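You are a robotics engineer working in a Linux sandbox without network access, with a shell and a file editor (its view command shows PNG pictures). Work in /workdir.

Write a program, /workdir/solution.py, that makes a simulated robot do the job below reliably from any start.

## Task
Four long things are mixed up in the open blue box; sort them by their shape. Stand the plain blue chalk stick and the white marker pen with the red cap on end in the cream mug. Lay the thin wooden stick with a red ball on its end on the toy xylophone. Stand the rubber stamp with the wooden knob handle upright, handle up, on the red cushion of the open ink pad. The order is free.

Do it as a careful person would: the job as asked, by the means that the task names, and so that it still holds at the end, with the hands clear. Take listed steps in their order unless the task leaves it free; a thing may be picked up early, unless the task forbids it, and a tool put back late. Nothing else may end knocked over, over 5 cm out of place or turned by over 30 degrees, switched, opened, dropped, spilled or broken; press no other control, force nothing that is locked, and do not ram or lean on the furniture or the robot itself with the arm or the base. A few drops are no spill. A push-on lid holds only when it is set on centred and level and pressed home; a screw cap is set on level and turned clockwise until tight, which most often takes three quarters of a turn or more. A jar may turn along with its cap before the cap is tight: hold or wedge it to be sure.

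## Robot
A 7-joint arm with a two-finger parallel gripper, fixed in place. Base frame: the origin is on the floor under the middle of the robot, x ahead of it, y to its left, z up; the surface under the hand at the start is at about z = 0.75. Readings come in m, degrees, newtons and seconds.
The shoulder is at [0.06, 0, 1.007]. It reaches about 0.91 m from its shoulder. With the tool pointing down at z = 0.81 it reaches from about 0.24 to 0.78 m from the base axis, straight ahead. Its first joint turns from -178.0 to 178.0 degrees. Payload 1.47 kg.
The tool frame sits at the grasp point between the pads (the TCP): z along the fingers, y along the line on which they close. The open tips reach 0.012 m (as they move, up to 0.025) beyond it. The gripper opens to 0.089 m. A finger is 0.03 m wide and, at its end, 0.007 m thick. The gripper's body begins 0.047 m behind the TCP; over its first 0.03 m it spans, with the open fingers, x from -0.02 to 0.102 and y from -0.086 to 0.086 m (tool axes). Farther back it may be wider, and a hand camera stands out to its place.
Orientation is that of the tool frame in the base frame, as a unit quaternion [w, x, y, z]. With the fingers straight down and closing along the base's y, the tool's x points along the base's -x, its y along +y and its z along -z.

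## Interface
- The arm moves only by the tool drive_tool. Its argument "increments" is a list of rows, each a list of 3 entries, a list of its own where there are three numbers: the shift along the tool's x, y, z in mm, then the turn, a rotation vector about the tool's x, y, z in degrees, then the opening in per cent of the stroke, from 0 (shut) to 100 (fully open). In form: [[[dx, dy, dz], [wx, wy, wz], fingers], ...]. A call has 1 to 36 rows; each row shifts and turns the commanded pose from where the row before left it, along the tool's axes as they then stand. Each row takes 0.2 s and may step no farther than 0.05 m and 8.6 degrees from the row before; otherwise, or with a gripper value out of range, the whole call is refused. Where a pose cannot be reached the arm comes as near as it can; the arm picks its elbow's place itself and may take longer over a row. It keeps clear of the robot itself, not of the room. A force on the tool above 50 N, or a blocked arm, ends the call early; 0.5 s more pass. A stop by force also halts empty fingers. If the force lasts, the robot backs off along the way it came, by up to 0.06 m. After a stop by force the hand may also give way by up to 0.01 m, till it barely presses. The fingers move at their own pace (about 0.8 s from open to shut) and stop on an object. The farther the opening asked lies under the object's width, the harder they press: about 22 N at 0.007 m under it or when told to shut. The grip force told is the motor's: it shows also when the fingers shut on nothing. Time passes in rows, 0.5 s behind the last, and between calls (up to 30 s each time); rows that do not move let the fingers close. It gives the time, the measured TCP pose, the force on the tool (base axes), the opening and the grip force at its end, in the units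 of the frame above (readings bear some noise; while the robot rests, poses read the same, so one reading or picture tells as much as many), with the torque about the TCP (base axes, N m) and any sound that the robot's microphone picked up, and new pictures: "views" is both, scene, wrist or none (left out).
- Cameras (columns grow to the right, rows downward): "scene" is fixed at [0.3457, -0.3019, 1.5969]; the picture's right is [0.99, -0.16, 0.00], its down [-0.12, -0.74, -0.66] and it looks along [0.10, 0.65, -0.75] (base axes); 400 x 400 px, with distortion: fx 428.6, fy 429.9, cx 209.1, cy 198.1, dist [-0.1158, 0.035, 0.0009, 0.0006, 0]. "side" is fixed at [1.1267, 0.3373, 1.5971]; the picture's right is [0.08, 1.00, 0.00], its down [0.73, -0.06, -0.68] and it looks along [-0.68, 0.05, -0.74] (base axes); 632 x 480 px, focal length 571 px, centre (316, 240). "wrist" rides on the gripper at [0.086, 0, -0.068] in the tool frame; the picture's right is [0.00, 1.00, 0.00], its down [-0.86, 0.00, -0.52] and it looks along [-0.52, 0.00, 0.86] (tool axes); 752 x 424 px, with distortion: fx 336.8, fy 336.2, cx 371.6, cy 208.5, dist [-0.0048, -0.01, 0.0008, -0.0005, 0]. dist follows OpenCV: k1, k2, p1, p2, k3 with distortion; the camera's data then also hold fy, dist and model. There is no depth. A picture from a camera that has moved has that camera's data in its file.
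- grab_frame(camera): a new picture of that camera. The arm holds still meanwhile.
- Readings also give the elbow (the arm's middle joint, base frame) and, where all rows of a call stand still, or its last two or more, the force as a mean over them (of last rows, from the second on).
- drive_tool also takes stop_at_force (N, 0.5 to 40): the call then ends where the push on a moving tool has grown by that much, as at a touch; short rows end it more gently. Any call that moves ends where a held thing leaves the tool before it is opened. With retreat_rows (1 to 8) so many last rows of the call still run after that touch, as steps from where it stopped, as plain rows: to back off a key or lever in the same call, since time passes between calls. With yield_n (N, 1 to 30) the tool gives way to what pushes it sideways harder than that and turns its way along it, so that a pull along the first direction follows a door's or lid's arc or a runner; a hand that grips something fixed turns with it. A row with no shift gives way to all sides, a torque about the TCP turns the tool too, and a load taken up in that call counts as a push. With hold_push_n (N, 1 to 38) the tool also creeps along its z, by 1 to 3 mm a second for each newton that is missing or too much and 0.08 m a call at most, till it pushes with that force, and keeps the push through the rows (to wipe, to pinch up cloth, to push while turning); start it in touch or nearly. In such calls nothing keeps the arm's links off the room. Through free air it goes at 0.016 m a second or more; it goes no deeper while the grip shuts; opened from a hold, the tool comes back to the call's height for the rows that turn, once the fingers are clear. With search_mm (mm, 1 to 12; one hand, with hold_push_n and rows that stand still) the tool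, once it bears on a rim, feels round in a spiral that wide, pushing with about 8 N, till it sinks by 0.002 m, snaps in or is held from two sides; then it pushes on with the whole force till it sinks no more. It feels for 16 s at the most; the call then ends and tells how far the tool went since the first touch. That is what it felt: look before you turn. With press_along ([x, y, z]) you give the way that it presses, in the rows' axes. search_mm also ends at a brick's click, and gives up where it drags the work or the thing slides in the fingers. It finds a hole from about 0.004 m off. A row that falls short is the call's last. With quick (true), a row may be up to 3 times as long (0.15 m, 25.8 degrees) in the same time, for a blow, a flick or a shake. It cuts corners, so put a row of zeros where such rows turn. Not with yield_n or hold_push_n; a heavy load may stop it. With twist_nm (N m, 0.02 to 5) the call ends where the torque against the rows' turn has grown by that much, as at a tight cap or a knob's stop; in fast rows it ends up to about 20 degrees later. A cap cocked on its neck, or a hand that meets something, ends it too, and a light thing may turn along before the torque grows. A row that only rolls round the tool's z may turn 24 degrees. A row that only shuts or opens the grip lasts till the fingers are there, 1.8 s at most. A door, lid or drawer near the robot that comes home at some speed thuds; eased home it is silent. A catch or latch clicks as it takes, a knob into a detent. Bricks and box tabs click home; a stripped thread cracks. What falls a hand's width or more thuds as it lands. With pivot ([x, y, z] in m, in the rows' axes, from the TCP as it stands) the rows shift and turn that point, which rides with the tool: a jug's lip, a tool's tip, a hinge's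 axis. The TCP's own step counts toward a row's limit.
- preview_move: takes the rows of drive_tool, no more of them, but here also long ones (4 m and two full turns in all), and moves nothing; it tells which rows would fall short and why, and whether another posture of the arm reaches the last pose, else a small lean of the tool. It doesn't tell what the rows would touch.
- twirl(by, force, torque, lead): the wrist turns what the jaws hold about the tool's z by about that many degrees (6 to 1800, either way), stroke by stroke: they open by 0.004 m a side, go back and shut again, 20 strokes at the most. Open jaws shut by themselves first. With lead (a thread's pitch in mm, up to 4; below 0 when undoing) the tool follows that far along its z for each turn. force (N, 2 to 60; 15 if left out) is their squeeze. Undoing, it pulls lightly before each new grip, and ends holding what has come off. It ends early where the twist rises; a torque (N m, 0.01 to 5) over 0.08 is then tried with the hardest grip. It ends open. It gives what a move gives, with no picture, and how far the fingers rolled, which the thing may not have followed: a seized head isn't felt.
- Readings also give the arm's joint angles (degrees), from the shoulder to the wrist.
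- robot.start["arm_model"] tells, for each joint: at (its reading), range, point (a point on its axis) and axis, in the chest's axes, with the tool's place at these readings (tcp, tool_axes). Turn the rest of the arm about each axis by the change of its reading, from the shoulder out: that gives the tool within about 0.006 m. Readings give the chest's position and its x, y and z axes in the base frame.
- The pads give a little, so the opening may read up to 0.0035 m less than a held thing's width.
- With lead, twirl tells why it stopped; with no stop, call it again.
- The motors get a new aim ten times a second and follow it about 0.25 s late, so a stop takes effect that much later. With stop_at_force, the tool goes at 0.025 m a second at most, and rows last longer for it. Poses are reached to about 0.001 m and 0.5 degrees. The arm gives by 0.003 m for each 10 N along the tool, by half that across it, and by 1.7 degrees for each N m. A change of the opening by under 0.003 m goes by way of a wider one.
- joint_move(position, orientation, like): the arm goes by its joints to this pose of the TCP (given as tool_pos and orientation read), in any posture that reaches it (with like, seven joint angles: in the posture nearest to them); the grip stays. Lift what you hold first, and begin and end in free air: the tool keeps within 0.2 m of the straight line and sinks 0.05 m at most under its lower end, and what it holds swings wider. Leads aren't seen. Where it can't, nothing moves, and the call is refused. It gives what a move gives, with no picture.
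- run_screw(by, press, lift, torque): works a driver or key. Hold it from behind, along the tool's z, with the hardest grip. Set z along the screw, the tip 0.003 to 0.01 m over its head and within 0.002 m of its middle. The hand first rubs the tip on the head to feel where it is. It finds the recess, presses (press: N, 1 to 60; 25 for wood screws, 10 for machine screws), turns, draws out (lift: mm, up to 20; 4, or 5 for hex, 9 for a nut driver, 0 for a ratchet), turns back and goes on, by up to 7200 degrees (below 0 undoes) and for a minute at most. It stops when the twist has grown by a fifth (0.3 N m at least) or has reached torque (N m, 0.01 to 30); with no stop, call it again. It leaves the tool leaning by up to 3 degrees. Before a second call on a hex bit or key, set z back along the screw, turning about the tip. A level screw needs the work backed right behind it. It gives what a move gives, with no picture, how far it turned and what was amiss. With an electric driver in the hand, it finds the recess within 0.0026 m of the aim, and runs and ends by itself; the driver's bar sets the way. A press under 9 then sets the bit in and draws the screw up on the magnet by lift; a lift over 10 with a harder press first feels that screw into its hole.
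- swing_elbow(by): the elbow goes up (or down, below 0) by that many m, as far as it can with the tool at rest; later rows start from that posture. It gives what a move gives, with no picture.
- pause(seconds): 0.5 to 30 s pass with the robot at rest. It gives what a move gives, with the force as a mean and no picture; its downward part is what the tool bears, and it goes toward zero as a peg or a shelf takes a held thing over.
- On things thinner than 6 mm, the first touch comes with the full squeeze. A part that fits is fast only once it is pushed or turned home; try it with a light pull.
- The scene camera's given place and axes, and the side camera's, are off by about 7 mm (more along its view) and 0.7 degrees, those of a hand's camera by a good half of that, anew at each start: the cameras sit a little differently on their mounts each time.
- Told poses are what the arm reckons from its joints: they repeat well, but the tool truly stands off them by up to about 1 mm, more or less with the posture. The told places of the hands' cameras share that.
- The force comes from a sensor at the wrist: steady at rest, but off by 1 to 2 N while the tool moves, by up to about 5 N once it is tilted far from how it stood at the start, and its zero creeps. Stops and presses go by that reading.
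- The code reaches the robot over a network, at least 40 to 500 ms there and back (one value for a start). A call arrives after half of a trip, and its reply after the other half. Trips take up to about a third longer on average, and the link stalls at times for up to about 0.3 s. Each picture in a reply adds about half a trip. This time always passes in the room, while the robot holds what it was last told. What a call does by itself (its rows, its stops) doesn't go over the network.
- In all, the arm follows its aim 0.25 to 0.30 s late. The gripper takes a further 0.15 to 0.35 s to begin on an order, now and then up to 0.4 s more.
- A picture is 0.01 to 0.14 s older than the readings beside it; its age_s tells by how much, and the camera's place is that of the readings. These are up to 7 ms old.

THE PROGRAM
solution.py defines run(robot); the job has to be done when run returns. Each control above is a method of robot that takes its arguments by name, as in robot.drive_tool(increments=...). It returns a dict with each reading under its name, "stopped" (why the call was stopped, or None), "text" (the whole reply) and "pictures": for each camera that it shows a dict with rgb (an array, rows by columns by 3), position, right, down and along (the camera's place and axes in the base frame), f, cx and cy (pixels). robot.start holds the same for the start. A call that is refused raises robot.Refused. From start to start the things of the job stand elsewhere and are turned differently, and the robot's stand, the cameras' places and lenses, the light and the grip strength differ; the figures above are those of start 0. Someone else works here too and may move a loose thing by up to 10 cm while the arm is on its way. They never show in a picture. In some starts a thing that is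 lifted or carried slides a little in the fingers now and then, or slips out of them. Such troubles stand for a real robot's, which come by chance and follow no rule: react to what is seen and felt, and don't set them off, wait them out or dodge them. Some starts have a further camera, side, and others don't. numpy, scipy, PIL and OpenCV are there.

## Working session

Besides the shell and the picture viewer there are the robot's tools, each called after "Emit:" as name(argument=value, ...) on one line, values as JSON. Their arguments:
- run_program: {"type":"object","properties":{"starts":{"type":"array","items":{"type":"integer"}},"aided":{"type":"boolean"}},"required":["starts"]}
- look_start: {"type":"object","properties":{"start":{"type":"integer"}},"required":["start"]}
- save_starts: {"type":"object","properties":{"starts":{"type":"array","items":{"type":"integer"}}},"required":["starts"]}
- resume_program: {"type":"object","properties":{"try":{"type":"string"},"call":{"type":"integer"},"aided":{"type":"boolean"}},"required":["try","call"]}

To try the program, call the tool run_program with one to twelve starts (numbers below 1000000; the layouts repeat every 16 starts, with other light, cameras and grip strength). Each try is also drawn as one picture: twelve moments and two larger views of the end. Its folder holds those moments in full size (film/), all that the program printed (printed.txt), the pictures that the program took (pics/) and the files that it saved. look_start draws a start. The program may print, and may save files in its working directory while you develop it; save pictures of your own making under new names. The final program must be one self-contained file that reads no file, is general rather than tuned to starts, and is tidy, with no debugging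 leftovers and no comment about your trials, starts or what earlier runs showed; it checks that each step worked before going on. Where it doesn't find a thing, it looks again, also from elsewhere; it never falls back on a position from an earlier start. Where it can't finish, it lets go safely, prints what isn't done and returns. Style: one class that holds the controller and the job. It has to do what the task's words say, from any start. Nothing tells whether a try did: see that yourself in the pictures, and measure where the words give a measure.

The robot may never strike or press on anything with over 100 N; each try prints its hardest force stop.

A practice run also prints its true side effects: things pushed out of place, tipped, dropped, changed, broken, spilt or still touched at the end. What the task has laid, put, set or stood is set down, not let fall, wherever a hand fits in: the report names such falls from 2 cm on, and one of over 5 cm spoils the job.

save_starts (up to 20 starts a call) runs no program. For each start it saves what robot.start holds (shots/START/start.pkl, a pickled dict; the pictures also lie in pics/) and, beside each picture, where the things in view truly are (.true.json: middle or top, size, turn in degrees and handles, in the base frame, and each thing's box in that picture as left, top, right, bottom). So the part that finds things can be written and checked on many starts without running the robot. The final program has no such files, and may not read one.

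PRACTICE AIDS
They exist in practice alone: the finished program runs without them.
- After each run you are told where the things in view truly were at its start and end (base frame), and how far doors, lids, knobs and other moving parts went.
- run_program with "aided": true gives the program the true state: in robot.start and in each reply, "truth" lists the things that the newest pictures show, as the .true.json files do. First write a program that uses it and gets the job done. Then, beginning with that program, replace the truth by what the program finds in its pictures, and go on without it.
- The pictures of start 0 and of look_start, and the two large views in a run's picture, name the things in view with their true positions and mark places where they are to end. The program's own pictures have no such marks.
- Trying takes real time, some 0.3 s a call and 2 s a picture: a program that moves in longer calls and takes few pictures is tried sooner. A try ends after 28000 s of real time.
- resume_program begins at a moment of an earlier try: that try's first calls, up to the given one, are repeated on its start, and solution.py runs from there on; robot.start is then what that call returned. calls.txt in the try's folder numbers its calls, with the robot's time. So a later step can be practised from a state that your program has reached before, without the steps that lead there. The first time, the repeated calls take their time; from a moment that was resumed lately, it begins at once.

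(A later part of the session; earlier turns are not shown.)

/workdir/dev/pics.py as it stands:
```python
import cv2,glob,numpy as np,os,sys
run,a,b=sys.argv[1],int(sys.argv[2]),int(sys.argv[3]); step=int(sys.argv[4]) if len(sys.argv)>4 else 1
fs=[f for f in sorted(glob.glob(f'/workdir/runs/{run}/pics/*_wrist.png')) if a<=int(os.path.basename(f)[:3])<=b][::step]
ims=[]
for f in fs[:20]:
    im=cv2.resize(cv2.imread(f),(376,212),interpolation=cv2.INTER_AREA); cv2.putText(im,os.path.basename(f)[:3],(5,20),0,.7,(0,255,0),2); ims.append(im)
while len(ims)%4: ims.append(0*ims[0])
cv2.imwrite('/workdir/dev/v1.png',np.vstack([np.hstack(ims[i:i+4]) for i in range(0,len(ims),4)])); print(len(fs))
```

View /workdir/dev/v2.png

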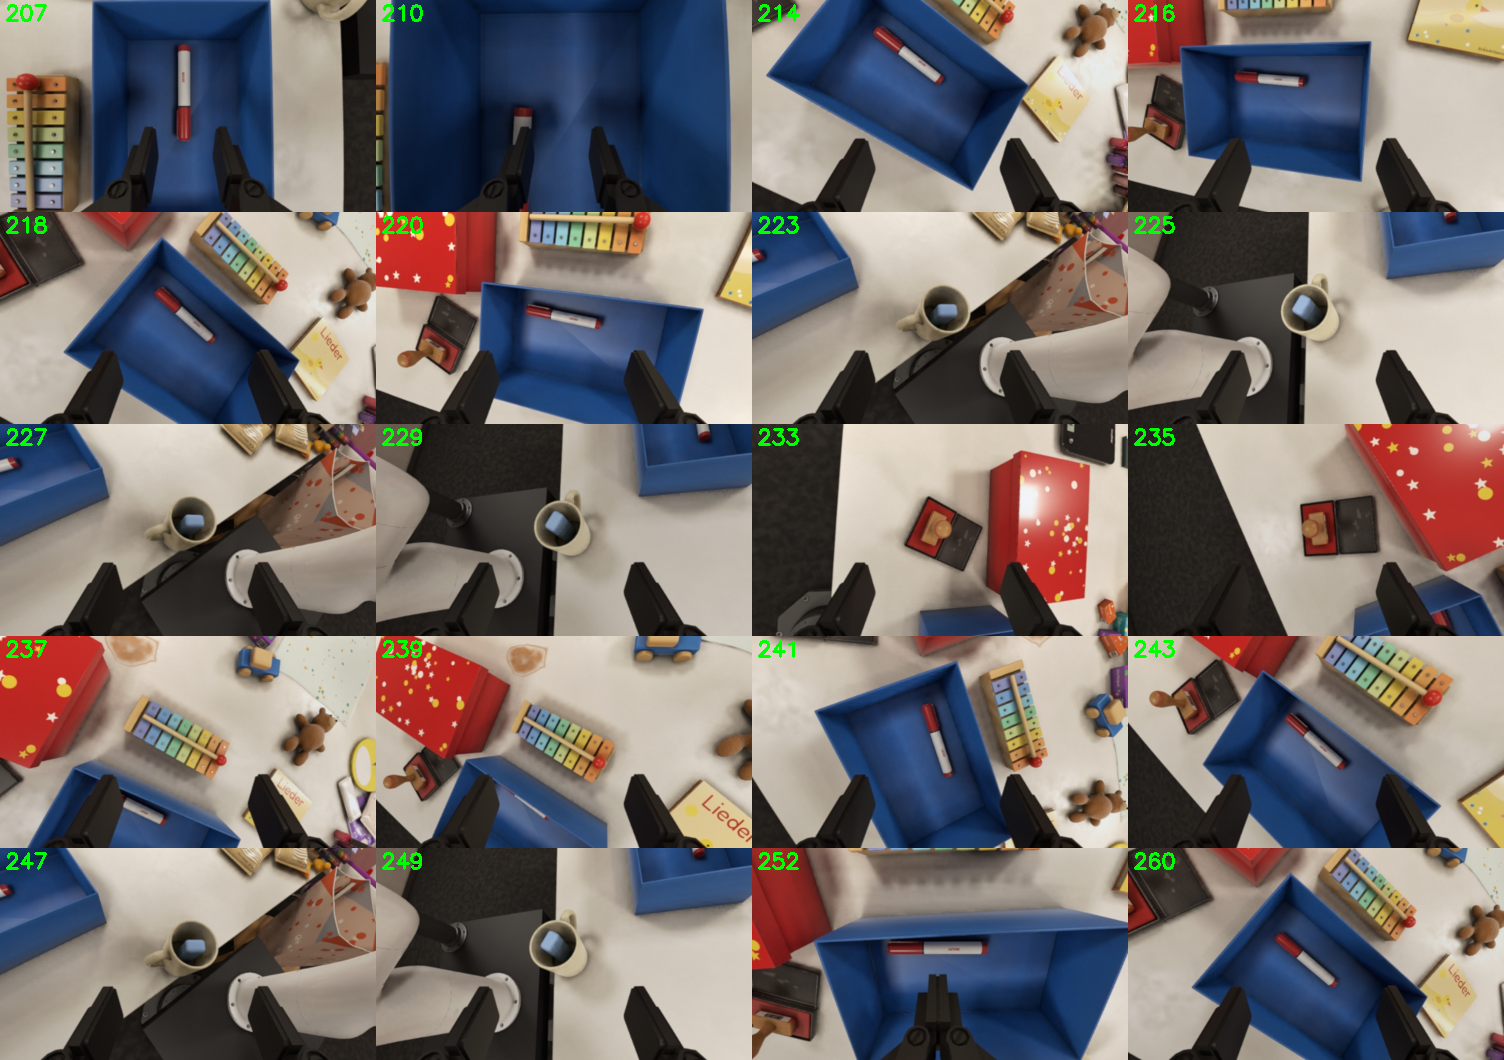

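View /workdir/dev/v1.png

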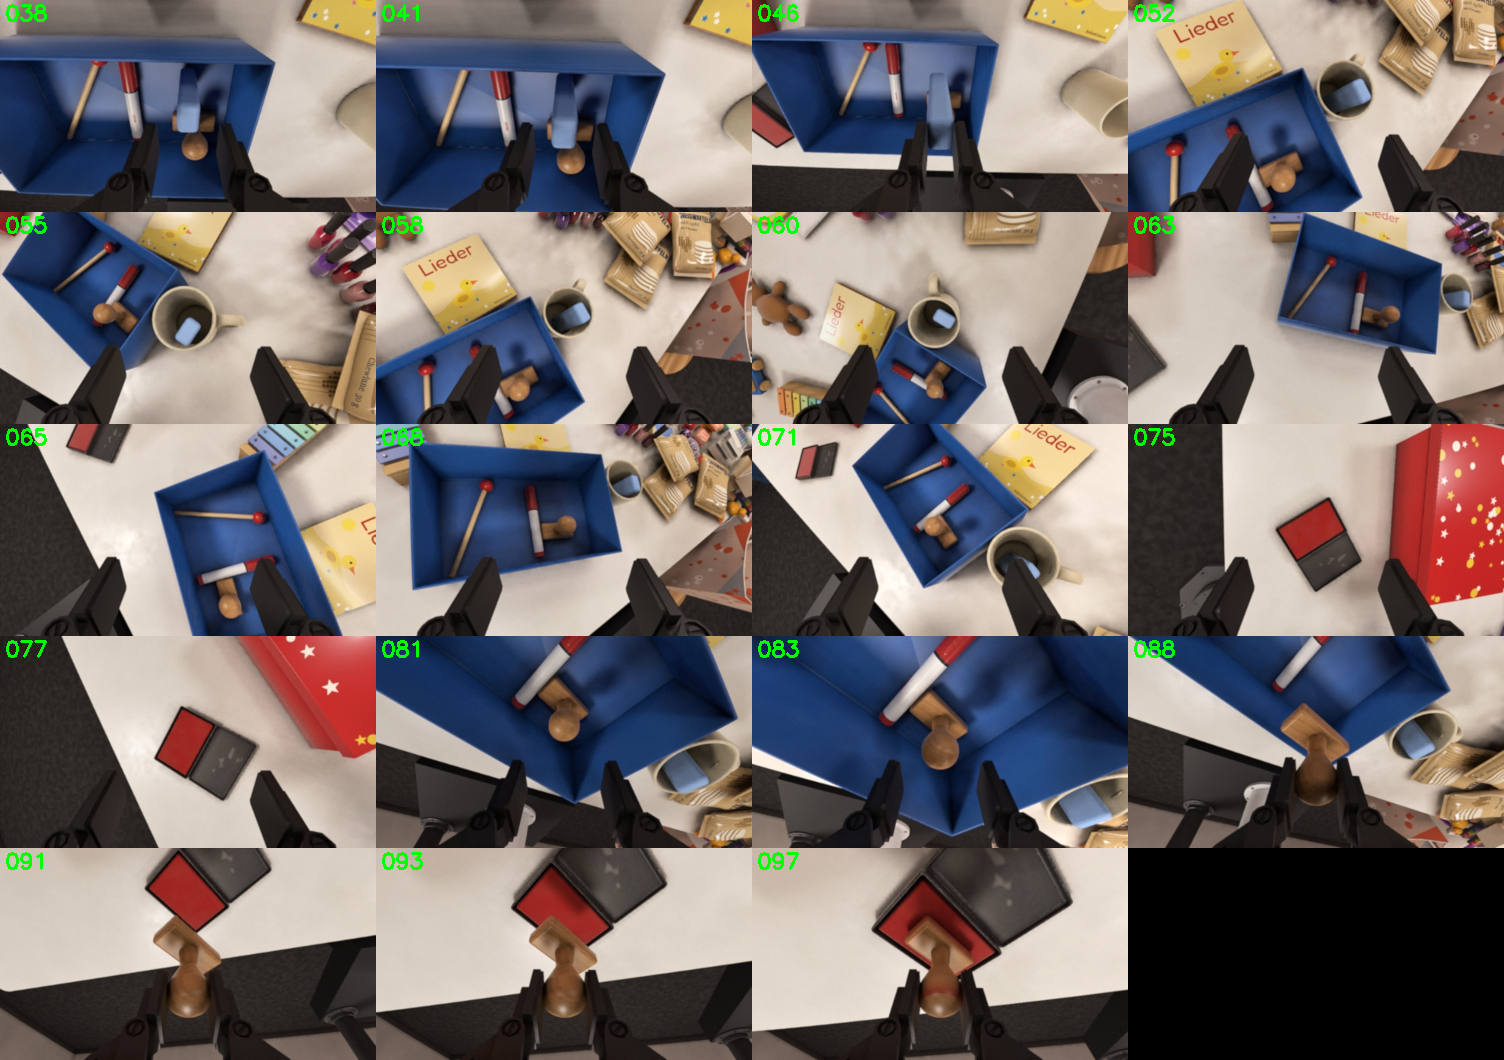

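```bash
cd /workdir; cat runs/043_start8024/printed.txt; tail -n 150 runs/043_start8024/calls.txt | cut -c1-200; ls runs/043_start8024/pics | wc -l
```

```text
setback: the mallet has slipped out
setback: the marker has moved
setback: the marker has not come to rest where it should
setback: the marker has slipped out
the mug is not to be seen
the chalk is not to be seen
the chalk is not to be seen
the chalk is not to be seen
the mug is not to be seen
not done: chalk, marker
499 1121.9 s joint_move
500 1122.7 s drive_tool
501 1125.6 s joint_move
502 1126.4 s drive_tool
503 1128.4 s joint_move
504 1129.2 s drive_tool
505 1132.5 s joint_move
506 1134.5 s joint_move
507 1136.1 s drive_tool
508 1138.2 s joint_move
509 1139.0 s drive_tool
510 1141.8 s joint_move
511 1142.5 s drive_tool
512 1144.8 s joint_move
513 1145.6 s drive_tool
514 1150.2 s joint_move
515 1151.0 s drive_tool
516 1156.4 s joint_move
517 1157.2 s drive_tool
518 1162.0 s joint_move
519 1162.8 s drive_tool
520 1167.3 s joint_move
521 1168.1 s drive_tool
522 1172.0 s joint_move
523 1172.8 s drive_tool
524 1174.3 s joint_move
525 1175.2 s drive_tool
526 1177.8 s joint_move
527 1178.6 s drive_tool
528 1183.1 s joint_move
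529 1183.9 s drive_tool
530 1190.8 s joint_move
531 1191.6 s drive_tool
532 1197.8 s joint_move
533 1198.7 s drive_tool
534 1204.1 s joint_move
535 1204.9 s drive_tool
536 1209.3 s joint_move
537 1210.1 s drive_tool
538 1213.9 s joint_move
539 1214.8 s drive_tool
540 1216.8 s joint_move
541 1217.6 s drive_tool
542 1220.2 s joint_move
543 1221.1 s drive_tool
544 1223.4 s joint_move
545 1224.2 s drive_tool
546 1226.7 s joint_move
547 1227.5 s drive_tool
548 1229.5 s joint_move
549 1230.3 s drive_tool
550 1234.5 s joint_move
551 1236.3 s joint_move
552 1237.1 s drive_tool
553 1241.7 s joint_move
554 1242.5 s drive_tool
555 1246.5 s joint_move
556 1248.8 s joint_move
557 1249.6 s drive_tool
558 1252.5 s joint_move
559 1253.3 s drive_tool
560 1256.2 s joint_move
561 1257.9 s joint_move
562 1259.5 s drive_tool
563 1261.8 s joint_move
564 1262.6 s drive_tool
565 1265.4 s joint_move
566 1266.2 s drive_tool
567 1268.4 s joint_move
568 1269.2 s drive_tool
569 1272.5 s joint_move
570 1275.3 s joint_move
571 1276.9 s drive_tool
572 1279.0 s joint_move
573 1279.8 s drive_tool
574 1282.8 s joint_move
575 1283.6 s drive_tool
576 1285.8 s joint_move
577 1286.6 s drive_tool
578 1290.7 s joint_move
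579 1291.5 s drive_tool
580 1295.8 s joint_move
581 1296.6 s drive_tool
582 1299.2 s joint_move
583 1300.0 s drive_tool
584 1301.6 s joint_move
585 1302.5 s drive_tool
586 1305.0 s joint_move
587 1305.8 s drive_tool
588 1308.8 s joint_move
589 1309.6 s drive_tool
590 1312.5 s joint_move
591 1313.3 s drive_tool
592 1315.6 s joint_move
593 1316.4 s drive_tool
594 1318.7 s joint_move
595 1319.5 s drive_tool
596 1321.3 s joint_move
597 1322.1 s drive_tool
598 1324.8 s joint_move
599 1326.3 s drive_tool
600 1329.2 s joint_move
601 1330.0 s drive_tool
602 1334.0 s joint_move
603 1334.8 s drive_tool
604 1339.9 s joint_move
605 1340.7 s drive_tool
606 1346.3 s joint_move
607 1347.1 s drive_tool
608 1351.5 s joint_move
609 1352.3 s drive_tool
610 1354.2 s joint_move
611 1355.0 s drive_tool
612 1357.2 s joint_move
613 1358.0 s drive_tool
614 1361.8 s joint_move
615 1362.6 s drive_tool
616 1365.4 s joint_move
617 1366.2 s drive_tool
618 1368.4 s joint_move
619 1370.9 s joint_move
620 1372.5 s drive_tool
621 1374.5 s joint_move
622 1375.3 s drive_tool
623 1377.5 s joint_move
624 1378.4 s drive_tool
625 1380.2 s joint_move
626 1381.0 s drive_tool
627 1383.0 s joint_move
628 1383.8 s drive_tool
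629 1385.9 s joint_move
630 1386.8 s drive_tool
631 1389.1 s joint_move
632 1389.9 s drive_tool
633 1392.7 s joint_move
634 1393.5 s drive_tool
635 1396.4 s joint_move
636 1399.4 s joint_move
637 1400.2 s drive_tool
638 1402.9 s joint_move
639 1403.7 s drive_tool
640 1409.1 s joint_move
641 1409.9 s drive_tool
642 1414.4 s joint_move
643 1415.2 s drive_tool
644 1417.5 s joint_move
645 1419.7 s joint_move
646 1420.5 s drive_tool
647 1422.7 s joint_move
648 1423.5 s drive_tool
552
```

```bash
cd /workdir; cat src/f_job.py
```

```text
# ----------------------------------------------------------------- the job

SURE = {"blue box": 0.5, "mug": 0.36, "ink pad": 0.42, "xylophone": 0.55,
        "chalk": 0.52, "stamp": 0.55, "mallet": 0.55, "marker": 0.45}   # the least score of a true sighting
PLAIN = 0.72        # a score that leaves no doubt
ROUNDS, ATTEMPTS = 5, 7   # how often the things are gone through, and each is tried in a round

# Where the camera stands off a thing for a pair of views, outward and to the left.
SIDES = ((-0.02, 0.07), (-0.02, -0.07))
ENDS = ((0.06, 0.02), (-0.08, -0.02))
HIGH_SIDES = ((0.04, 0.1), (-0.1, -0.1))
# Where a thing is sought, counted from where it should be: there, then ever farther around.
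SWEEP = np.r_[np.zeros((1, 3)), lathe((0, 0.22), sides=5), lathe((0, 0.45), sides=7)]


class Sorter:
    """Sorts the four long things out of the blue box. A step that fails raises RuntimeError."""

    def __init__(self, robot):
        self.robot, self.reading = robot, robot.start
        self.arm = make_arm(robot.start["arm_model"], np.array(robot.start["chest position"]))
        picture = robot.start["pictures"]["wrist"]
        self.white = table_white(picture["rgb"])
        self.mount = invert(self.tool) @ told_pose(picture)
        self.opening = STROKE
        self.poses = {}      # by name, where each thing was last seen
        self.traces = {}     # by name, where to begin looking for a thing that is lost
        self.clutter = None
        self.box_at_first = None
        self.load = None     # the thing in the fingers
        self.held = None     # its pose in the tool frame
        self.width = None    # its width between the fingers
        self.origin = None   # the tool's pose where it was taken
        self.fallen = set()  # the names of things that have slipped out and not been taken since
        self.setbacks = {item.name: 0 for item in LONG_THINGS}
        self.random = np.random.default_rng(0)   # so that a step that has failed is tried a little differently

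    # ---- moving

    @property
    def tool(self):
        pose = shift(*self.reading["tool_pos"])
        pose[:3, :3] = Rotation.from_quat(np.roll(self.reading["orientation"], -1)).as_matrix()
        return pose

    def still_row(self):
        return [[0, 0, 0], [0, 0, 0], 100 * self.opening / STROKE]

    def drive(self, poses, **options):
        """Moves the tool through poses, or till it is stopped."""
        before = np.r_[self.tool[None], poses[:-1]]
        rows = [[(1000 * step[:3, 3]).tolist(), np.degrees(turning(np.eye(4), step)).tolist(), self.still_row()[2]]
                for step in invert(before) @ poses] + [self.still_row()]
        for first in range(0, len(rows), 36):
            self.reading = self.robot.drive_tool(increments=rows[first:first + 36], **options)
            if self.reading["stopped"]:
                break
        self.check_grip()

    def check_arrival(self):
        if self.reading["stopped"]:
            raise RuntimeError(f"a move has ended early: {self.reading['stopped']}")

    def move(self, poses, **options):
        """Moves the tool through poses, all the way."""
        self.drive(poses, **options)
        self.check_arrival()

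    def set_fingers(self, opening):
        self.opening = min(opening, STROKE)
        self.reading = self.robot.drive_tool(increments=[self.still_row()] * 3)

    def check_grip(self):
        if self.load and self.reading["gripper_width"] < 0.5 * self.width:
            item, self.load = self.load, None
            self.lose(item, np.r_[self.tool[:2, 3], TABLE])
            self.fallen.add(item.name)
            raise RuntimeError(f"the {item.name} has slipped out")

    def extent(self):
        """The corners of the hand and its load, in the tool frame."""
        bodies = finger_bodies(0.0) + finger_bodies(STROKE) + hand_bodies(STROKE)
        return np.concatenate(bodies + ([carry(self.held, self.load.points)] if self.load else []))

    def above(self, tool):
        """The tool pose raised till the hand and its load pass over everything."""
        clear = max([self.top(item) for item in self.standing()] + [TABLE + 0.1]) + (0.03 if self.load else 0.02)
        return shift(z=max(0.0, clear - carry(tool, self.extent())[:, 2].min())) @ tool

    def rise(self):
        goal = self.above(self.tool)
        if apart(self.tool, goal)[0] > 0.005:
            self.move(between(self.tool, goal, 0.012))

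    def travel(self, tool):
        """Goes over everything to a tool pose, or to the free air straight above it."""
        self.rise()
        try:
            self.swing(self.above(tool))
        except self.robot.Refused:   # the way may be open to the unfolded arm
            self.swing(self.above(turn("z", heading(tool[:3, 3])) @ shift(0.48, 0, TABLE + 0.3) @ turn("x", 180)))
            self.swing(self.above(tool))

    def swing(self, goal, splits=3):
        """Goes by the joints, elbow up; by way of a roomier pose where the hand would dip, stray or come too near."""
        joints, cost = postures(self.arm, goal[None])
        if not np.isfinite(cost[0]):
            raise self.robot.Refused("a place is out of reach")
        way = forward(self.arm, np.linspace(self.reading["joint angles"], joints[0], 11))[0]
        dip = max(self.above(pose)[2, 3] - pose[2, 3] for pose in way)
        stray = np.linalg.norm(way[5, :3, 3] - (way[0] + way[-1])[:3, 3] / 2)
        near = from_column(self.arm, way)
        if splits and (dip > 0.008 or stray > 0.12 or near.min() < min(near[0], near[-1], 0.17) - 0.01):
            outward = turn("z", heading(way[5, :3, 3] - self.arm.shoulder))[:3, 0]
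            vias = np.array([shift(*((max(0, 0.2 - near[i]) + extra) * outward + dip / 2 * UP)) @ self.above(way[i])
                             for extra in (0, 0.05, 0.1) for i in (5, 4, 6)])
            self.swing(vias[np.isfinite(postures(self.arm, vias)[1]).argmax()], splits - 1)
            self.swing(goal, splits - 1)
            return
        orientation = np.roll(Rotation.from_matrix(goal[:3, :3]).as_quat(), 1)
        self.reading = self.robot.joint_move(position=goal[:3, 3].tolist(), orientation=orientation.tolist(),
                                             like=joints[0].tolist())
        self.check_grip()
        self.check_arrival()

    # ---- looking

    def look(self):
        """A picture from the hand's camera, without the fingers."""
        self.reading = self.robot.drive_tool(increments=[self.still_row()], views="wrist")
        self.check_grip()
        picture = self.reading["pictures"]["wrist"]
        self.white = table_white(picture["rgb"], self.white)
        view = make_view(picture, self.white, self.tool @ self.mount)
        view.tool = self.tool
        return masked(view, [carry(self.tool, body) for body in finger_bodies(self.reading["gripper_width"])])

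    def viewpoint(self, target, distance, offset=(0, 0), yaw=0):
        """A tool pose from which the camera faces a target from above, as nearly as the arm allows, or None.

        offset shifts the camera outward and to the left; yaw turns the picture."""
        bearing = heading(target - self.arm.shoulder)
        frame = shift(*target) @ turn("z", bearing)
        roll, pitch, spin = (grid.ravel() for grid in np.meshgrid(
            np.arange(-30, 31, 7.5), np.arange(-60, 31, 7.5), np.arange(-90, 91, 30.0)))
        cameras = (frame @ turn("x", roll) @ turn("y", pitch) @ turn("z", spin - 90) @ turn("x", 180)
                   @ shift(z=-distance))
        aside = np.copysign(22, -offset[1]) if self.load else 0   # past the load, which fills the middle
        tools = cameras @ turn("y", aside) @ invert(self.mount)
        miss = np.linalg.norm((invert(frame) @ cameras)[:, :2, 3] - offset, axis=1)
        cost = (miss / 0.06) ** 2 + ((spin - yaw) / 60) ** 2
        some = np.argsort(cost)[:500]
        joints, awkward = postures(self.arm, tools[some])
        cost = cost[some] + awkward + np.abs(joints - self.reading["joint angles"]).max(1) / 300
        return tools[some[cost.argmin()]] if np.isfinite(cost.min()) and abs(bearing) < 120 else None

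    def look_at(self, target, distance, offsets, yaws=(0, 0, 0)):
        """Views of a target from those of some viewpoints that the arm can reach."""
        views = []
        for offset, yaw in zip(offsets, yaws):
            for other_way in (0, 60, -60):
                tool = self.viewpoint(target, distance, offset, yaw + other_way)
                with suppress(self.robot.Refused):
                    if tool is not None:
                        self.travel(tool)
                        views.append(self.look())
                    break
        return views

    # ---- knowing where things are

    def standing(self):
        """The things whose places are known."""
        return [item for item in HOLDERS + LONG_THINGS if item.name in self.poses]

    def bodies(self, item):
        return [carry(self.poses[item.name], body) for body in item.bodies]

    def middle(self, item):
        return carry(self.poses[item.name], item.middle[None])[0]

    def top(self, item):
        return carry(self.poses[item.name], item.points)[:, 2].max()

    def mouth(self, holder, height):
        """The space above the opening of the box or the mug; what is inside is seen through it."""
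        opening = self.bodies(holder)[1] * [1, 1, 0] + (TABLE + holder.length) * UP
        return np.r_[opening, opening + height * UP]

    def holder_of(self, item):
        """The holder that a thing is in or on, if any."""
        return next((holder for holder in self.standing() if holder.name not in HOMES and item.name in HOMES
                     and over(self.bodies(holder)[0], self.middle(item))), None)

    def by_holders(self, spots):
        """Whether places are in or next to a holder."""
        return np.any([over(self.bodies(holder)[0], spots, 0.12)
                       for holder in self.standing() if holder.name not in HOMES], axis=0)

    def contents(self, holder):
        return [item for item in self.standing() if self.holder_of(item) is holder]

    def lose(self, item, trace):
        self.poses.pop(item.name, None)
        self.traces[item.name] = trace

    def note(self, item, pose):
        """Notes where a thing is. What is in a holder has gone along if that was moved."""
        if item.name in self.poses:
            old, alike = self.poses[item.name], pose @ turn("z", np.arange(0, 360, item.turns))
            pose = alike[apart(old, alike)[1].argmin()]
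            for content in self.contents(item) if apart(old, pose)[0] > 0.008 else ():
                self.poses[content.name] = pose @ invert(old) @ self.poses[content.name]
        self.poses[item.name] = pose

    def unhidden(self, view, item, holder, place=None):
        """What is left of a view for seeing a thing in or on a holder (None: on the table), at a place if known."""
        def off(point):
            return np.linalg.norm((point - view.pose[:3, 3])[:2])

        others = [other for other in self.standing() if other is not item and other is not holder
                  and (other.name in HOMES or (holder is None and item.name in HOMES))
                  and (holder is not MUG or other.length > item.length)
                  and (place is None or off(self.middle(other)) < off(place) + 0.03)]
        hidden = [body for other in others for body in self.bodies(other)]
        if self.load:
            hidden += [carry(view.tool @ self.held, body) for body in self.load.bodies]
        if holder is not BOX and holder is not MUG:
            return masked(view, hidden)
        rim = TABLE + holder.length
        if holder is MUG:   # things are known by what stands out of it, and nothing lower can hide that
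            hidden = [cut(body, body[:, 2] - rim) for body in hidden]
        above_rim = 0.06 if place is None else max(0.0, self.top(item) - rim)
        return masked(view, hidden, [self.mouth(holder, above_rim)], rim if holder is MUG else 0.0)

    def views_of(self, views, item):
        """What is left of views for seeing a thing where it is thought to be."""
        return [self.unhidden(view, item, self.holder_of(item), self.middle(item)) for view in views]

    def in_sight(self, views, item):
        return likeness(self.views_of(views, item), item.parts, self.poses[item.name])[1] > 0.45

    def grounds(self, views, item, allowed):
        """What a thing may rest on: the holder (None: the table), the views of it, the places and the level."""
        for holder in self.standing() if item.name in HOMES else ():
            if holder.name not in HOMES and (holder is not MUG or HOMES[item.name] is MUG):
                yield (holder, [self.unhidden(view, item, holder) for view in views],
                       lambda spots, body=self.bodies(holder)[0]: allowed(spots) & over(body, spots, 0.02),
                       TABLE + surface_height(holder))
        yield None, [self.unhidden(view, item, None) for view in views], allowed, TABLE

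    def best_sighting(self, views, item, allowed):
        """Searches views for a thing: at rest, else leaning on a holder or on top of something there."""
        found = [entry for _, shown, places, level in self.grounds(views, item, allowed)
                 for entry in search(shown, item, places, level, item.rests)]
        if item.name in self.poses:
            found.append(sighting(self.views_of(views, item), item, self.poses[item.name]))
        if item.name in HOMES and best_of(found)[1] < PLAIN and len(views) > 1:
            for holder, shown, places, level in self.grounds(views, item, lambda at: allowed(at) & self.by_holders(at)):
                odd = search(shown, item, places, level, item.leans, ANY_WAY, keep=1)
                for rise in (0.012, 0.025, 0.045, 0.09) if holder is None else (0.012,):
                    odd += search(shown, item, places, level + rise, item.rests, ANY_WAY, keep=1)
                found += [(pose, score - 0.08) for pose, score in odd]
        return best_of(found)

    def find(self, views, item, allowed):
        """Notes where views show a thing; tells whether they do."""
        pose, score = self.best_sighting(views, item, allowed)
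        if item is MUG and MUG.name in self.poses and apart(pose, self.poses[MUG.name])[0] < 0.003:
            score *= 1.6   # the pale mug is hard to tell from the table, but it is just where it is expected
        if score > SURE[item.name]:
            self.note(item, pose)
        return score > SURE[item.name]

    def confirm(self, view, item, patience):
        """Refines a thing's place from close by. False if it isn't there or seems more likely to be elsewhere."""
        if not self.in_sight([view], item):
            return True
        pose, score = best_of([sighting(self.views_of([view], item), item, self.poses[item.name], spread)
                               for spread in (WITHOUT_TURNING, NOT_AT_ALL)])
        rival, rival_score = self.best_sighting([view], item, around(self.middle(item), 0.15))
        elsewhere = np.linalg.norm(carry(rival - pose, item.middle[None])[0, :2]) > 0.004
        if score < 0.14 / patience or (elsewhere and rival_score > score + 0.15 * patience):
            return False
        self.poses[item.name] = pose
        return True

    def update(self, views, target, sought):
        """Brings up to date the other things that views of a target show well."""
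        for item in self.standing():
            if item is not sought and np.linalg.norm(self.middle(item) - target) < 0.16 and self.in_sight(views, item):
                self.find(views, item, around(self.middle(item), 0.15))

    def inspect(self, item, target, offsets):
        """Looks closely for a thing near a target, and once more if it is well off it. Tells whether it is there."""
        for _ in range(3):
            views = self.look_at(target, 0.3, offsets)
            if not views:
                break
            self.update(views, target, item)
            if not self.find(views, item, around(target, 0.2)):
                break
            if around(target, 0.05)(self.middle(item)[None, :2]):
                return True
            target = self.middle(item)
        return False

    def locate(self, item):
        """Looks for a thing where it was, then from higher up and ever farther around. Tells whether it is found."""
        trace = self.middle(item) if item.name in self.poses else self.traces[item.name]
        if self.inspect(item, trace, SIDES):
            return True
        for target in trace + SWEEP:
            views = self.look_at(target, 0.45, HIGH_SIDES)
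            if views and self.find(views, item, around(target, 0.4)) and any(
                    self.inspect(item, self.middle(item), offsets) for offsets in (SIDES, ENDS)):
                return True
        print(f"the {item.name} is not to be seen")
        self.lose(item, trace if item.name in HOMES else self.box_at_first)
        return False

    def box_guesses(self):
        """Where to look for the box: where any camera seems to show it at the start, then all over the reach."""
        views = [make_view(picture, table_white(picture["rgb"]), told_pose(picture))
                 for picture in self.robot.start["pictures"].values()]
        places = [turn("z", angle) @ shift(0.55, 0, TABLE) for angle in (0, 30, -30, 60, -60, 90, -90)]
        seen = [best_of([entry for view in views
                         for entry in search([view], BOX, around(place[:3, 3], 0.3), TABLE, BOX.rests)])
                for place in places]
        likely = [pose for pose, score in sorted(seen, key=lambda entry: -entry[1]) if score > SURE[BOX.name]]
        return [carry(pose, BOX.middle[None])[0] for pose in likely + places]

    def find_box(self):
        """The pose of the box. Each sighting is rated with the mount of the camera that suits it best."""
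        for target in self.box_guesses():
            views, found = self.look_at(target, 0.45, HIGH_SIDES), []
            for pose, _ in search(views, BOX, around(target, 0.4), TABLE, BOX.rests) if views else ():
                copies = [masked(view) for view in views]
                found.append(sighting(copies, BOX, fit_camera(copies, BOX.parts, pose)[1]))
            pose, score = best_of(found)
            if score > SURE[BOX.name]:
                return pose
        raise RuntimeError("the blue box is not to be seen")

    def survey(self):
        """Finds the box, from views of it the camera's true mount, and then everything else."""
        self.poses[BOX.name] = self.find_box()
        box = self.middle(BOX)
        wide = [view for angle, reach in ((28, 0.58), (0, 0.62), (-28, 0.58), (-10, 0.35)) for view in
                self.look_at(turn("z", heading(box) + angle)[:3, 0] * reach + TABLE * UP, 0.58, [(0, 0)])]
        close = self.look_at(box, 0.33, ((-0.04, 0.04), (-0.06, 0), (-0.04, -0.04)), (-80, 0, 80))
        correction, self.poses[BOX.name] = fit_camera(wide + close, BOX.parts, self.poses[BOX.name])
        if not close or likeness(close, BOX.parts, self.poses[BOX.name])[0] < SURE[BOX.name]:
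            raise RuntimeError("the views of the blue box do not agree")
        self.mount, self.box_at_first = self.mount @ correction, self.middle(BOX)
        self.clutter = clutter_heights(wide + close)
        for item in HOLDERS[1:] + LONG_THINGS:
            self.traces[item.name] = box
            self.find(close if item.name in HOMES else wide, item, around(box, 0.2 if item.name in HOMES else 0.8))

    # ---- handling

    def check_hold(self, view):
        """Notes how a load for the narrow mug sits in the fingers now. For the others, touch will do."""
        if HOMES[self.load.name] is MUG:
            points = carry(self.tool @ self.held, self.load.points)
            for holder in (BOX, MUG):
                if holder.name in self.poses and over(self.bodies(holder)[0],
                                                      points[points[:, 2] < TABLE + holder.length]).any():
                    view = masked(view, within=[self.mouth(holder, 0.15)])
            self.held = fit_in_hand(view, self.load, self.held)

    def world(self, item):
        """The planner's picture of everything but one thing."""
        others = [other for other in self.standing() if other is not item]
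        return make_world(self.arm, {other.name: self.poses[other.name] for other in others},
                          [body for other in others for body in self.bodies(other)], self.clutter)

    def descend(self, item, aim, watched, heights):
        """Comes down in steps to heights above the tool pose that aim gives, with a look before each.

        watched is the thing that the aim depends on, if any."""
        planned = aim()
        self.travel(planned)
        for height in heights:
            view = self.look()
            if watched and height == heights[0] and not self.in_sight([view], watched):
                if not self.locate(watched):
                    raise RuntimeError(f"the {watched.name} is gone")
                self.travel(planned)
                view = self.look()
            if self.load:
                self.check_hold(view)
            if watched and not self.confirm(view, watched, 1 + self.setbacks[item.name] / 3):
                raise RuntimeError(f"the {watched.name} has moved")
            distance, angle = apart(planned, aim())
            if distance > 0.008 or angle > 8:
                raise RuntimeError(f"the way planned for the {item.name} no longer fits")
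            level = shift(z=self.tool[2, 3] - aim()[2, 3]) @ aim()
            self.move(np.r_[between(self.tool, level, 0.004), between(level, shift(z=height) @ aim(), 0.005)],
                      stop_at_force=6)

    def take(self, item):
        """Lifts a thing out with a hold that serves to put it away. False if there is no such hold."""
        world = self.world(item)
        holds = grasps(world, item, self.poses[item.name])
        holds.costs += self.random.uniform(0, min(0.2 * self.setbacks[item.name], 2), len(holds.costs))
        move = plan(world, item, holds)
        if not move:
            return False
        grip, width = invert(self.poses[item.name]) @ holds.tools[move[0]], holds.widths[move[0]]
        self.set_fingers(holds.openings[move[0]])
        self.descend(item, lambda: self.poses[item.name] @ grip, item, (0.04, 0.0))
        self.set_fingers(0.0)
        if not -0.005 < self.reading["gripper_width"] - width < 0.004:
            raise RuntimeError(f"the fingers have missed the {item.name}")
        self.load, self.held, self.width, self.origin = item, holds.held[move[0]], width, self.tool
        del self.poses[item.name]
        self.fallen.discard(item.name)
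        self.rise()
        self.check_hold(self.look())
        return True

    def drag(self, item):
        """Draws a thing that cannot be taken out into the open, with the tips of the shut fingers."""
        stroke = drag_stroke(self.world(item), item, self.poses[item.name],
                             self.middle(BOX) - self.box_at_first, self.random)
        if stroke is None:
            raise RuntimeError(f"the {item.name} cannot be got at")
        touch = invert(self.poses[item.name]) @ stroke[0]
        self.set_fingers(0.0)
        self.descend(item, lambda: self.poses[item.name] @ touch, item, (0.012,))
        self.drive(between(self.tool, shift(z=-0.02) @ self.tool, 0.001), stop_at_force=3)
        if not self.reading["stopped"]:
            raise RuntimeError(f"the fingers have missed the {item.name}")
        self.move(between(self.tool, stroke[1] @ invert(stroke[0]) @ self.tool, 0.002), hold_push_n=4)

    def set_down(self):
        """Lowers the load to its goal, or to a stage on the way there, till it touches, and lets go."""
        item = self.load
        hold = SimpleNamespace(held=self.held[None], widths=np.array([self.width]), costs=np.zeros(1))
        move = plan(self.world(item), item, hold)
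        if not move:
            raise RuntimeError(f"there is no clear way to set the {item.name} down")
        holder = HOMES[item.name] if move[2] else None
        home = self.poses[HOMES[item.name].name]

        def aim():
            return (self.poses[holder.name] @ invert(home) @ move[1] if holder else move[1]) @ invert(self.held)

        self.descend(item, aim, holder, (0.06, 0.025))
        self.drive(between(self.tool, shift(z=-0.012) @ aim(), 0.001), stop_at_force=3)
        touched = self.reading["stopped"]
        self.check_hold(self.look())
        if not touched or apart(self.tool, aim())[0] > (0.015 if holder is MUG else 0.03):
            raise RuntimeError(f"the {item.name} has not come to rest where it should")
        self.poses[item.name] = aim() @ self.held
        self.load = None
        self.set_fingers(self.width + RELEASE_GAP)

    def deliver(self, item):
        """Sets the load down; where that fails, it looks for the place anew and tries again."""
        for again in (False, True, True):
            with self.trying(item):
                if again and not self.locate(HOMES[item.name]):
                    break
                self.set_down()
            if not self.load:
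                break

    def withdraw(self):
        """Takes the hand up into free air, empty and open. A load is put back where it was taken."""
        if self.load:
            self.travel(self.origin)
            self.drive(between(self.tool, self.origin, 0.002), stop_at_force=3)
            self.lose(self.load, self.origin[:3, 3])
            self.load = None
        if self.opening == 0 and self.reading["gripper_width"] > 0.002:
            self.set_fingers(self.reading["gripper_width"] + RELEASE_GAP)
        self.rise()
        if self.opening < STROKE:
            self.set_fingers(STROKE)

    def at_home(self, item):
        """Whether a thing was last seen as the task wants it."""
        if item.name not in self.poses or self.holder_of(item) is not HOMES[item.name]:
            return False
        pose, surface = self.poses[item.name], self.bodies(HOMES[item.name])[1]
        if abs(carry(pose, item.points)[:, 2].min() - surface[0, 2]) > 0.015:
            return False
        if item is STAMP:
            return pose[2, 2] > 0.98 and over(surface, carry(pose, item.bodies[0]), 0.001).all()
        if item is MALLET:
            return abs(pose[2, 2]) < 0.2 and over(surface, carry(pose, np.outer((0.08, 0.125), UP))).all()
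        return abs(pose[2, 2]) > 0.75

    def done(self, item):
        """Whether a thing is at home and was set down there; one that fell there has to be taken anew."""
        return self.at_home(item) and item.name not in self.fallen

    @contextmanager
    def trying(self, item=None):
        """Tells of a step that fails, counts it against a thing, and goes on behind it."""
        try:
            yield
        except (RuntimeError, ValueError, self.robot.Refused) as setback:
            print(f"setback: {setback}")
            if item:
                self.setbacks[item.name] += 1

    def sort(self, item, may_drag):
        """Brings one thing to its place, starting over where a step fails. True if it was there already."""
        for attempt in range(ATTEMPTS):
            with self.trying(item):
                self.withdraw()
                if not self.locate(item):
                    break
                if self.done(item):
                    return attempt == 0
                if not self.locate(HOMES[item.name]):
                    break
                if self.take(item):
                    self.deliver(item)
                elif may_drag and not self.at_home(item):
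                    self.drag(item)
                else:
                    break
        return False

    def run(self):
        """Sorts all four things, round after round till one finds nothing left to do."""
        for round_number in range(ROUNDS):
            with self.trying():
                if self.clutter is None:
                    self.survey()
                # The marker waits for the chalk, which needs the empty mug.
                if all([(item is not MARKER or self.at_home(CHALK) or round_number == ROUNDS - 1)
                        and self.sort(item, round_number > 0) for item in LONG_THINGS]):
                    break
        with self.trying():
            self.withdraw()
        undone = [item.name for item in LONG_THINGS if not self.done(item)]
        print(f"not done: {', '.join(undone)}" if undone else "all four things are in their places")


def run(robot):
    Sorter(robot).run()
```

```bash
cd /workdir; python3 dev/pics.py 043_start8024 262 300 2; cp dev/v1.png dev/va.png; python3 dev/pics.py 043_start8024 300 340 2; cp dev/v1.png dev/vb.png; ls runs/043_start8024/pics | tr '\n' ' ' | sed 's/[0-9]*_wrist.json//g; s/_wrist.png//g'; grep -n "def fit_in_hand" -A32 src/c_vision.py; grep -n "LIFT" src/*.py
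```

```text
7
7
000_scene.json 000_scene.png 000_side.json 000_side.png  000  002  005  007  010  012  015  017  020  023  026  028  032  035  039  041  046  049  052  056  062  065  069  071  074  076  080  082  087  090  092  096  102  105  107  109  111  114  117  120  128  130  132  134  138  140  145  147  150  153  159  161  163  165  169  171  175  177  182  185  187  191  196  198  202  204  207  210  214  216  218  220  223  225  227  229  233  235  237  239  241  243  247  249  252  260  262  264  267  270  272  276  278  281  284  289  291  295  297  300  302  307  311  315  318  320  323  327  332  335  338  340  344  346  349  351  356  359  361  363  366  368  371  373  375  377  379  381  383  385  388  390  392  394  399  401  413  415  418  421  423  425  427  429  431  439  442  444  447  450  452  454  456  458  460  462  464  466  468  471  473  475  477  479  481  483  485  487  490  493  496  498  501  503  505  507  510  512  514  516  518  521  523  525  527  529  531  533  535  537  539  541  544  546  548  550  552  554  557  559  562  564  567  569  571  574  577  579  581  583  585  587  589  591  593  595  597  599  602  604  606  608  610  612  614  616  618  620  623  625  628  630  634  636  638  640  643  645  647  649  651  653  655  657  659  661  663  665  667  669  672  674  676  678  680  682  684  686  688  690  693  695  697  699  701  703  705  707  713  715  717  719  722  724 352:def fit_in_hand(view, item, held):
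353-    """How a thing sits in the tool frame: as before, unless the view plainly shows that it has slid or swung."""
354-    parts = [piece for piece in item.parts if piece.normal is None]
355-    pads = view.tool @ shift(z=0.012)
356-
357-    def attempt(spread, swing=0, slide=0):
358-        """A fitted pose, and how much more of its outline lies on edges than not, less for a wide swing."""
359-        start = pads @ turn("y", swing) @ invert(pads) @ view.tool @ held @ shift(z=slide)
360-        pose = fit([view], parts, start, spread, pads)
361-        _, gaps, _, clarity = find_edges(view, parts, pose, 5)
362-        return pose, (np.minimum(2.5 * clarity, 1) * np.exp(-gaps ** 2 / 2) - 0.3).sum() - 0.4 * abs(swing)
363-
364-    score = attempt(FAST_IN_THE_FINGERS)[1]
365-    moved = [attempt(LOOSE_IN_THE_FINGERS, swing, slide)
366-             for swing in range(-60, 61, 10) for slide in (-0.02, -0.01, 0, 0.01, 0.02)]
367-    other, other_score = best_of(moved)
368-    return invert(view.tool) @ other if other_score > max(score, 0) + 20 else held
369-
370-
371-def clutter_heights(views):
372-    """A map of how high unknown things may stand: space before bare table is free."""
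373-    x, y = np.meshgrid(MAP_CELLS, MAP_CELLS, indexing="ij")
374-    heights = np.full(x.shape, TABLE)
375-    bare = [cv2.blur(colour_map(view, "bare") * view.clear, (5, 5)) for view in views]
376-    for z in TABLE + np.arange(0.005, 0.1, 0.01):
377-        points = np.dstack([x, y, np.full(x.shape, z)])
378-        free = np.any([sample(mask, project(view, points)) > 0.7 for view, mask in zip(views, bare)], axis=0)
379-        heights[~free] = z + 0.005
380-    return heights
src/e_plan.py:13:LIFT = 0.135                               # how far the hand rises to carry a thing over the others
src/e_plan.py:74:    for rise in (0.0, LIFT):
```

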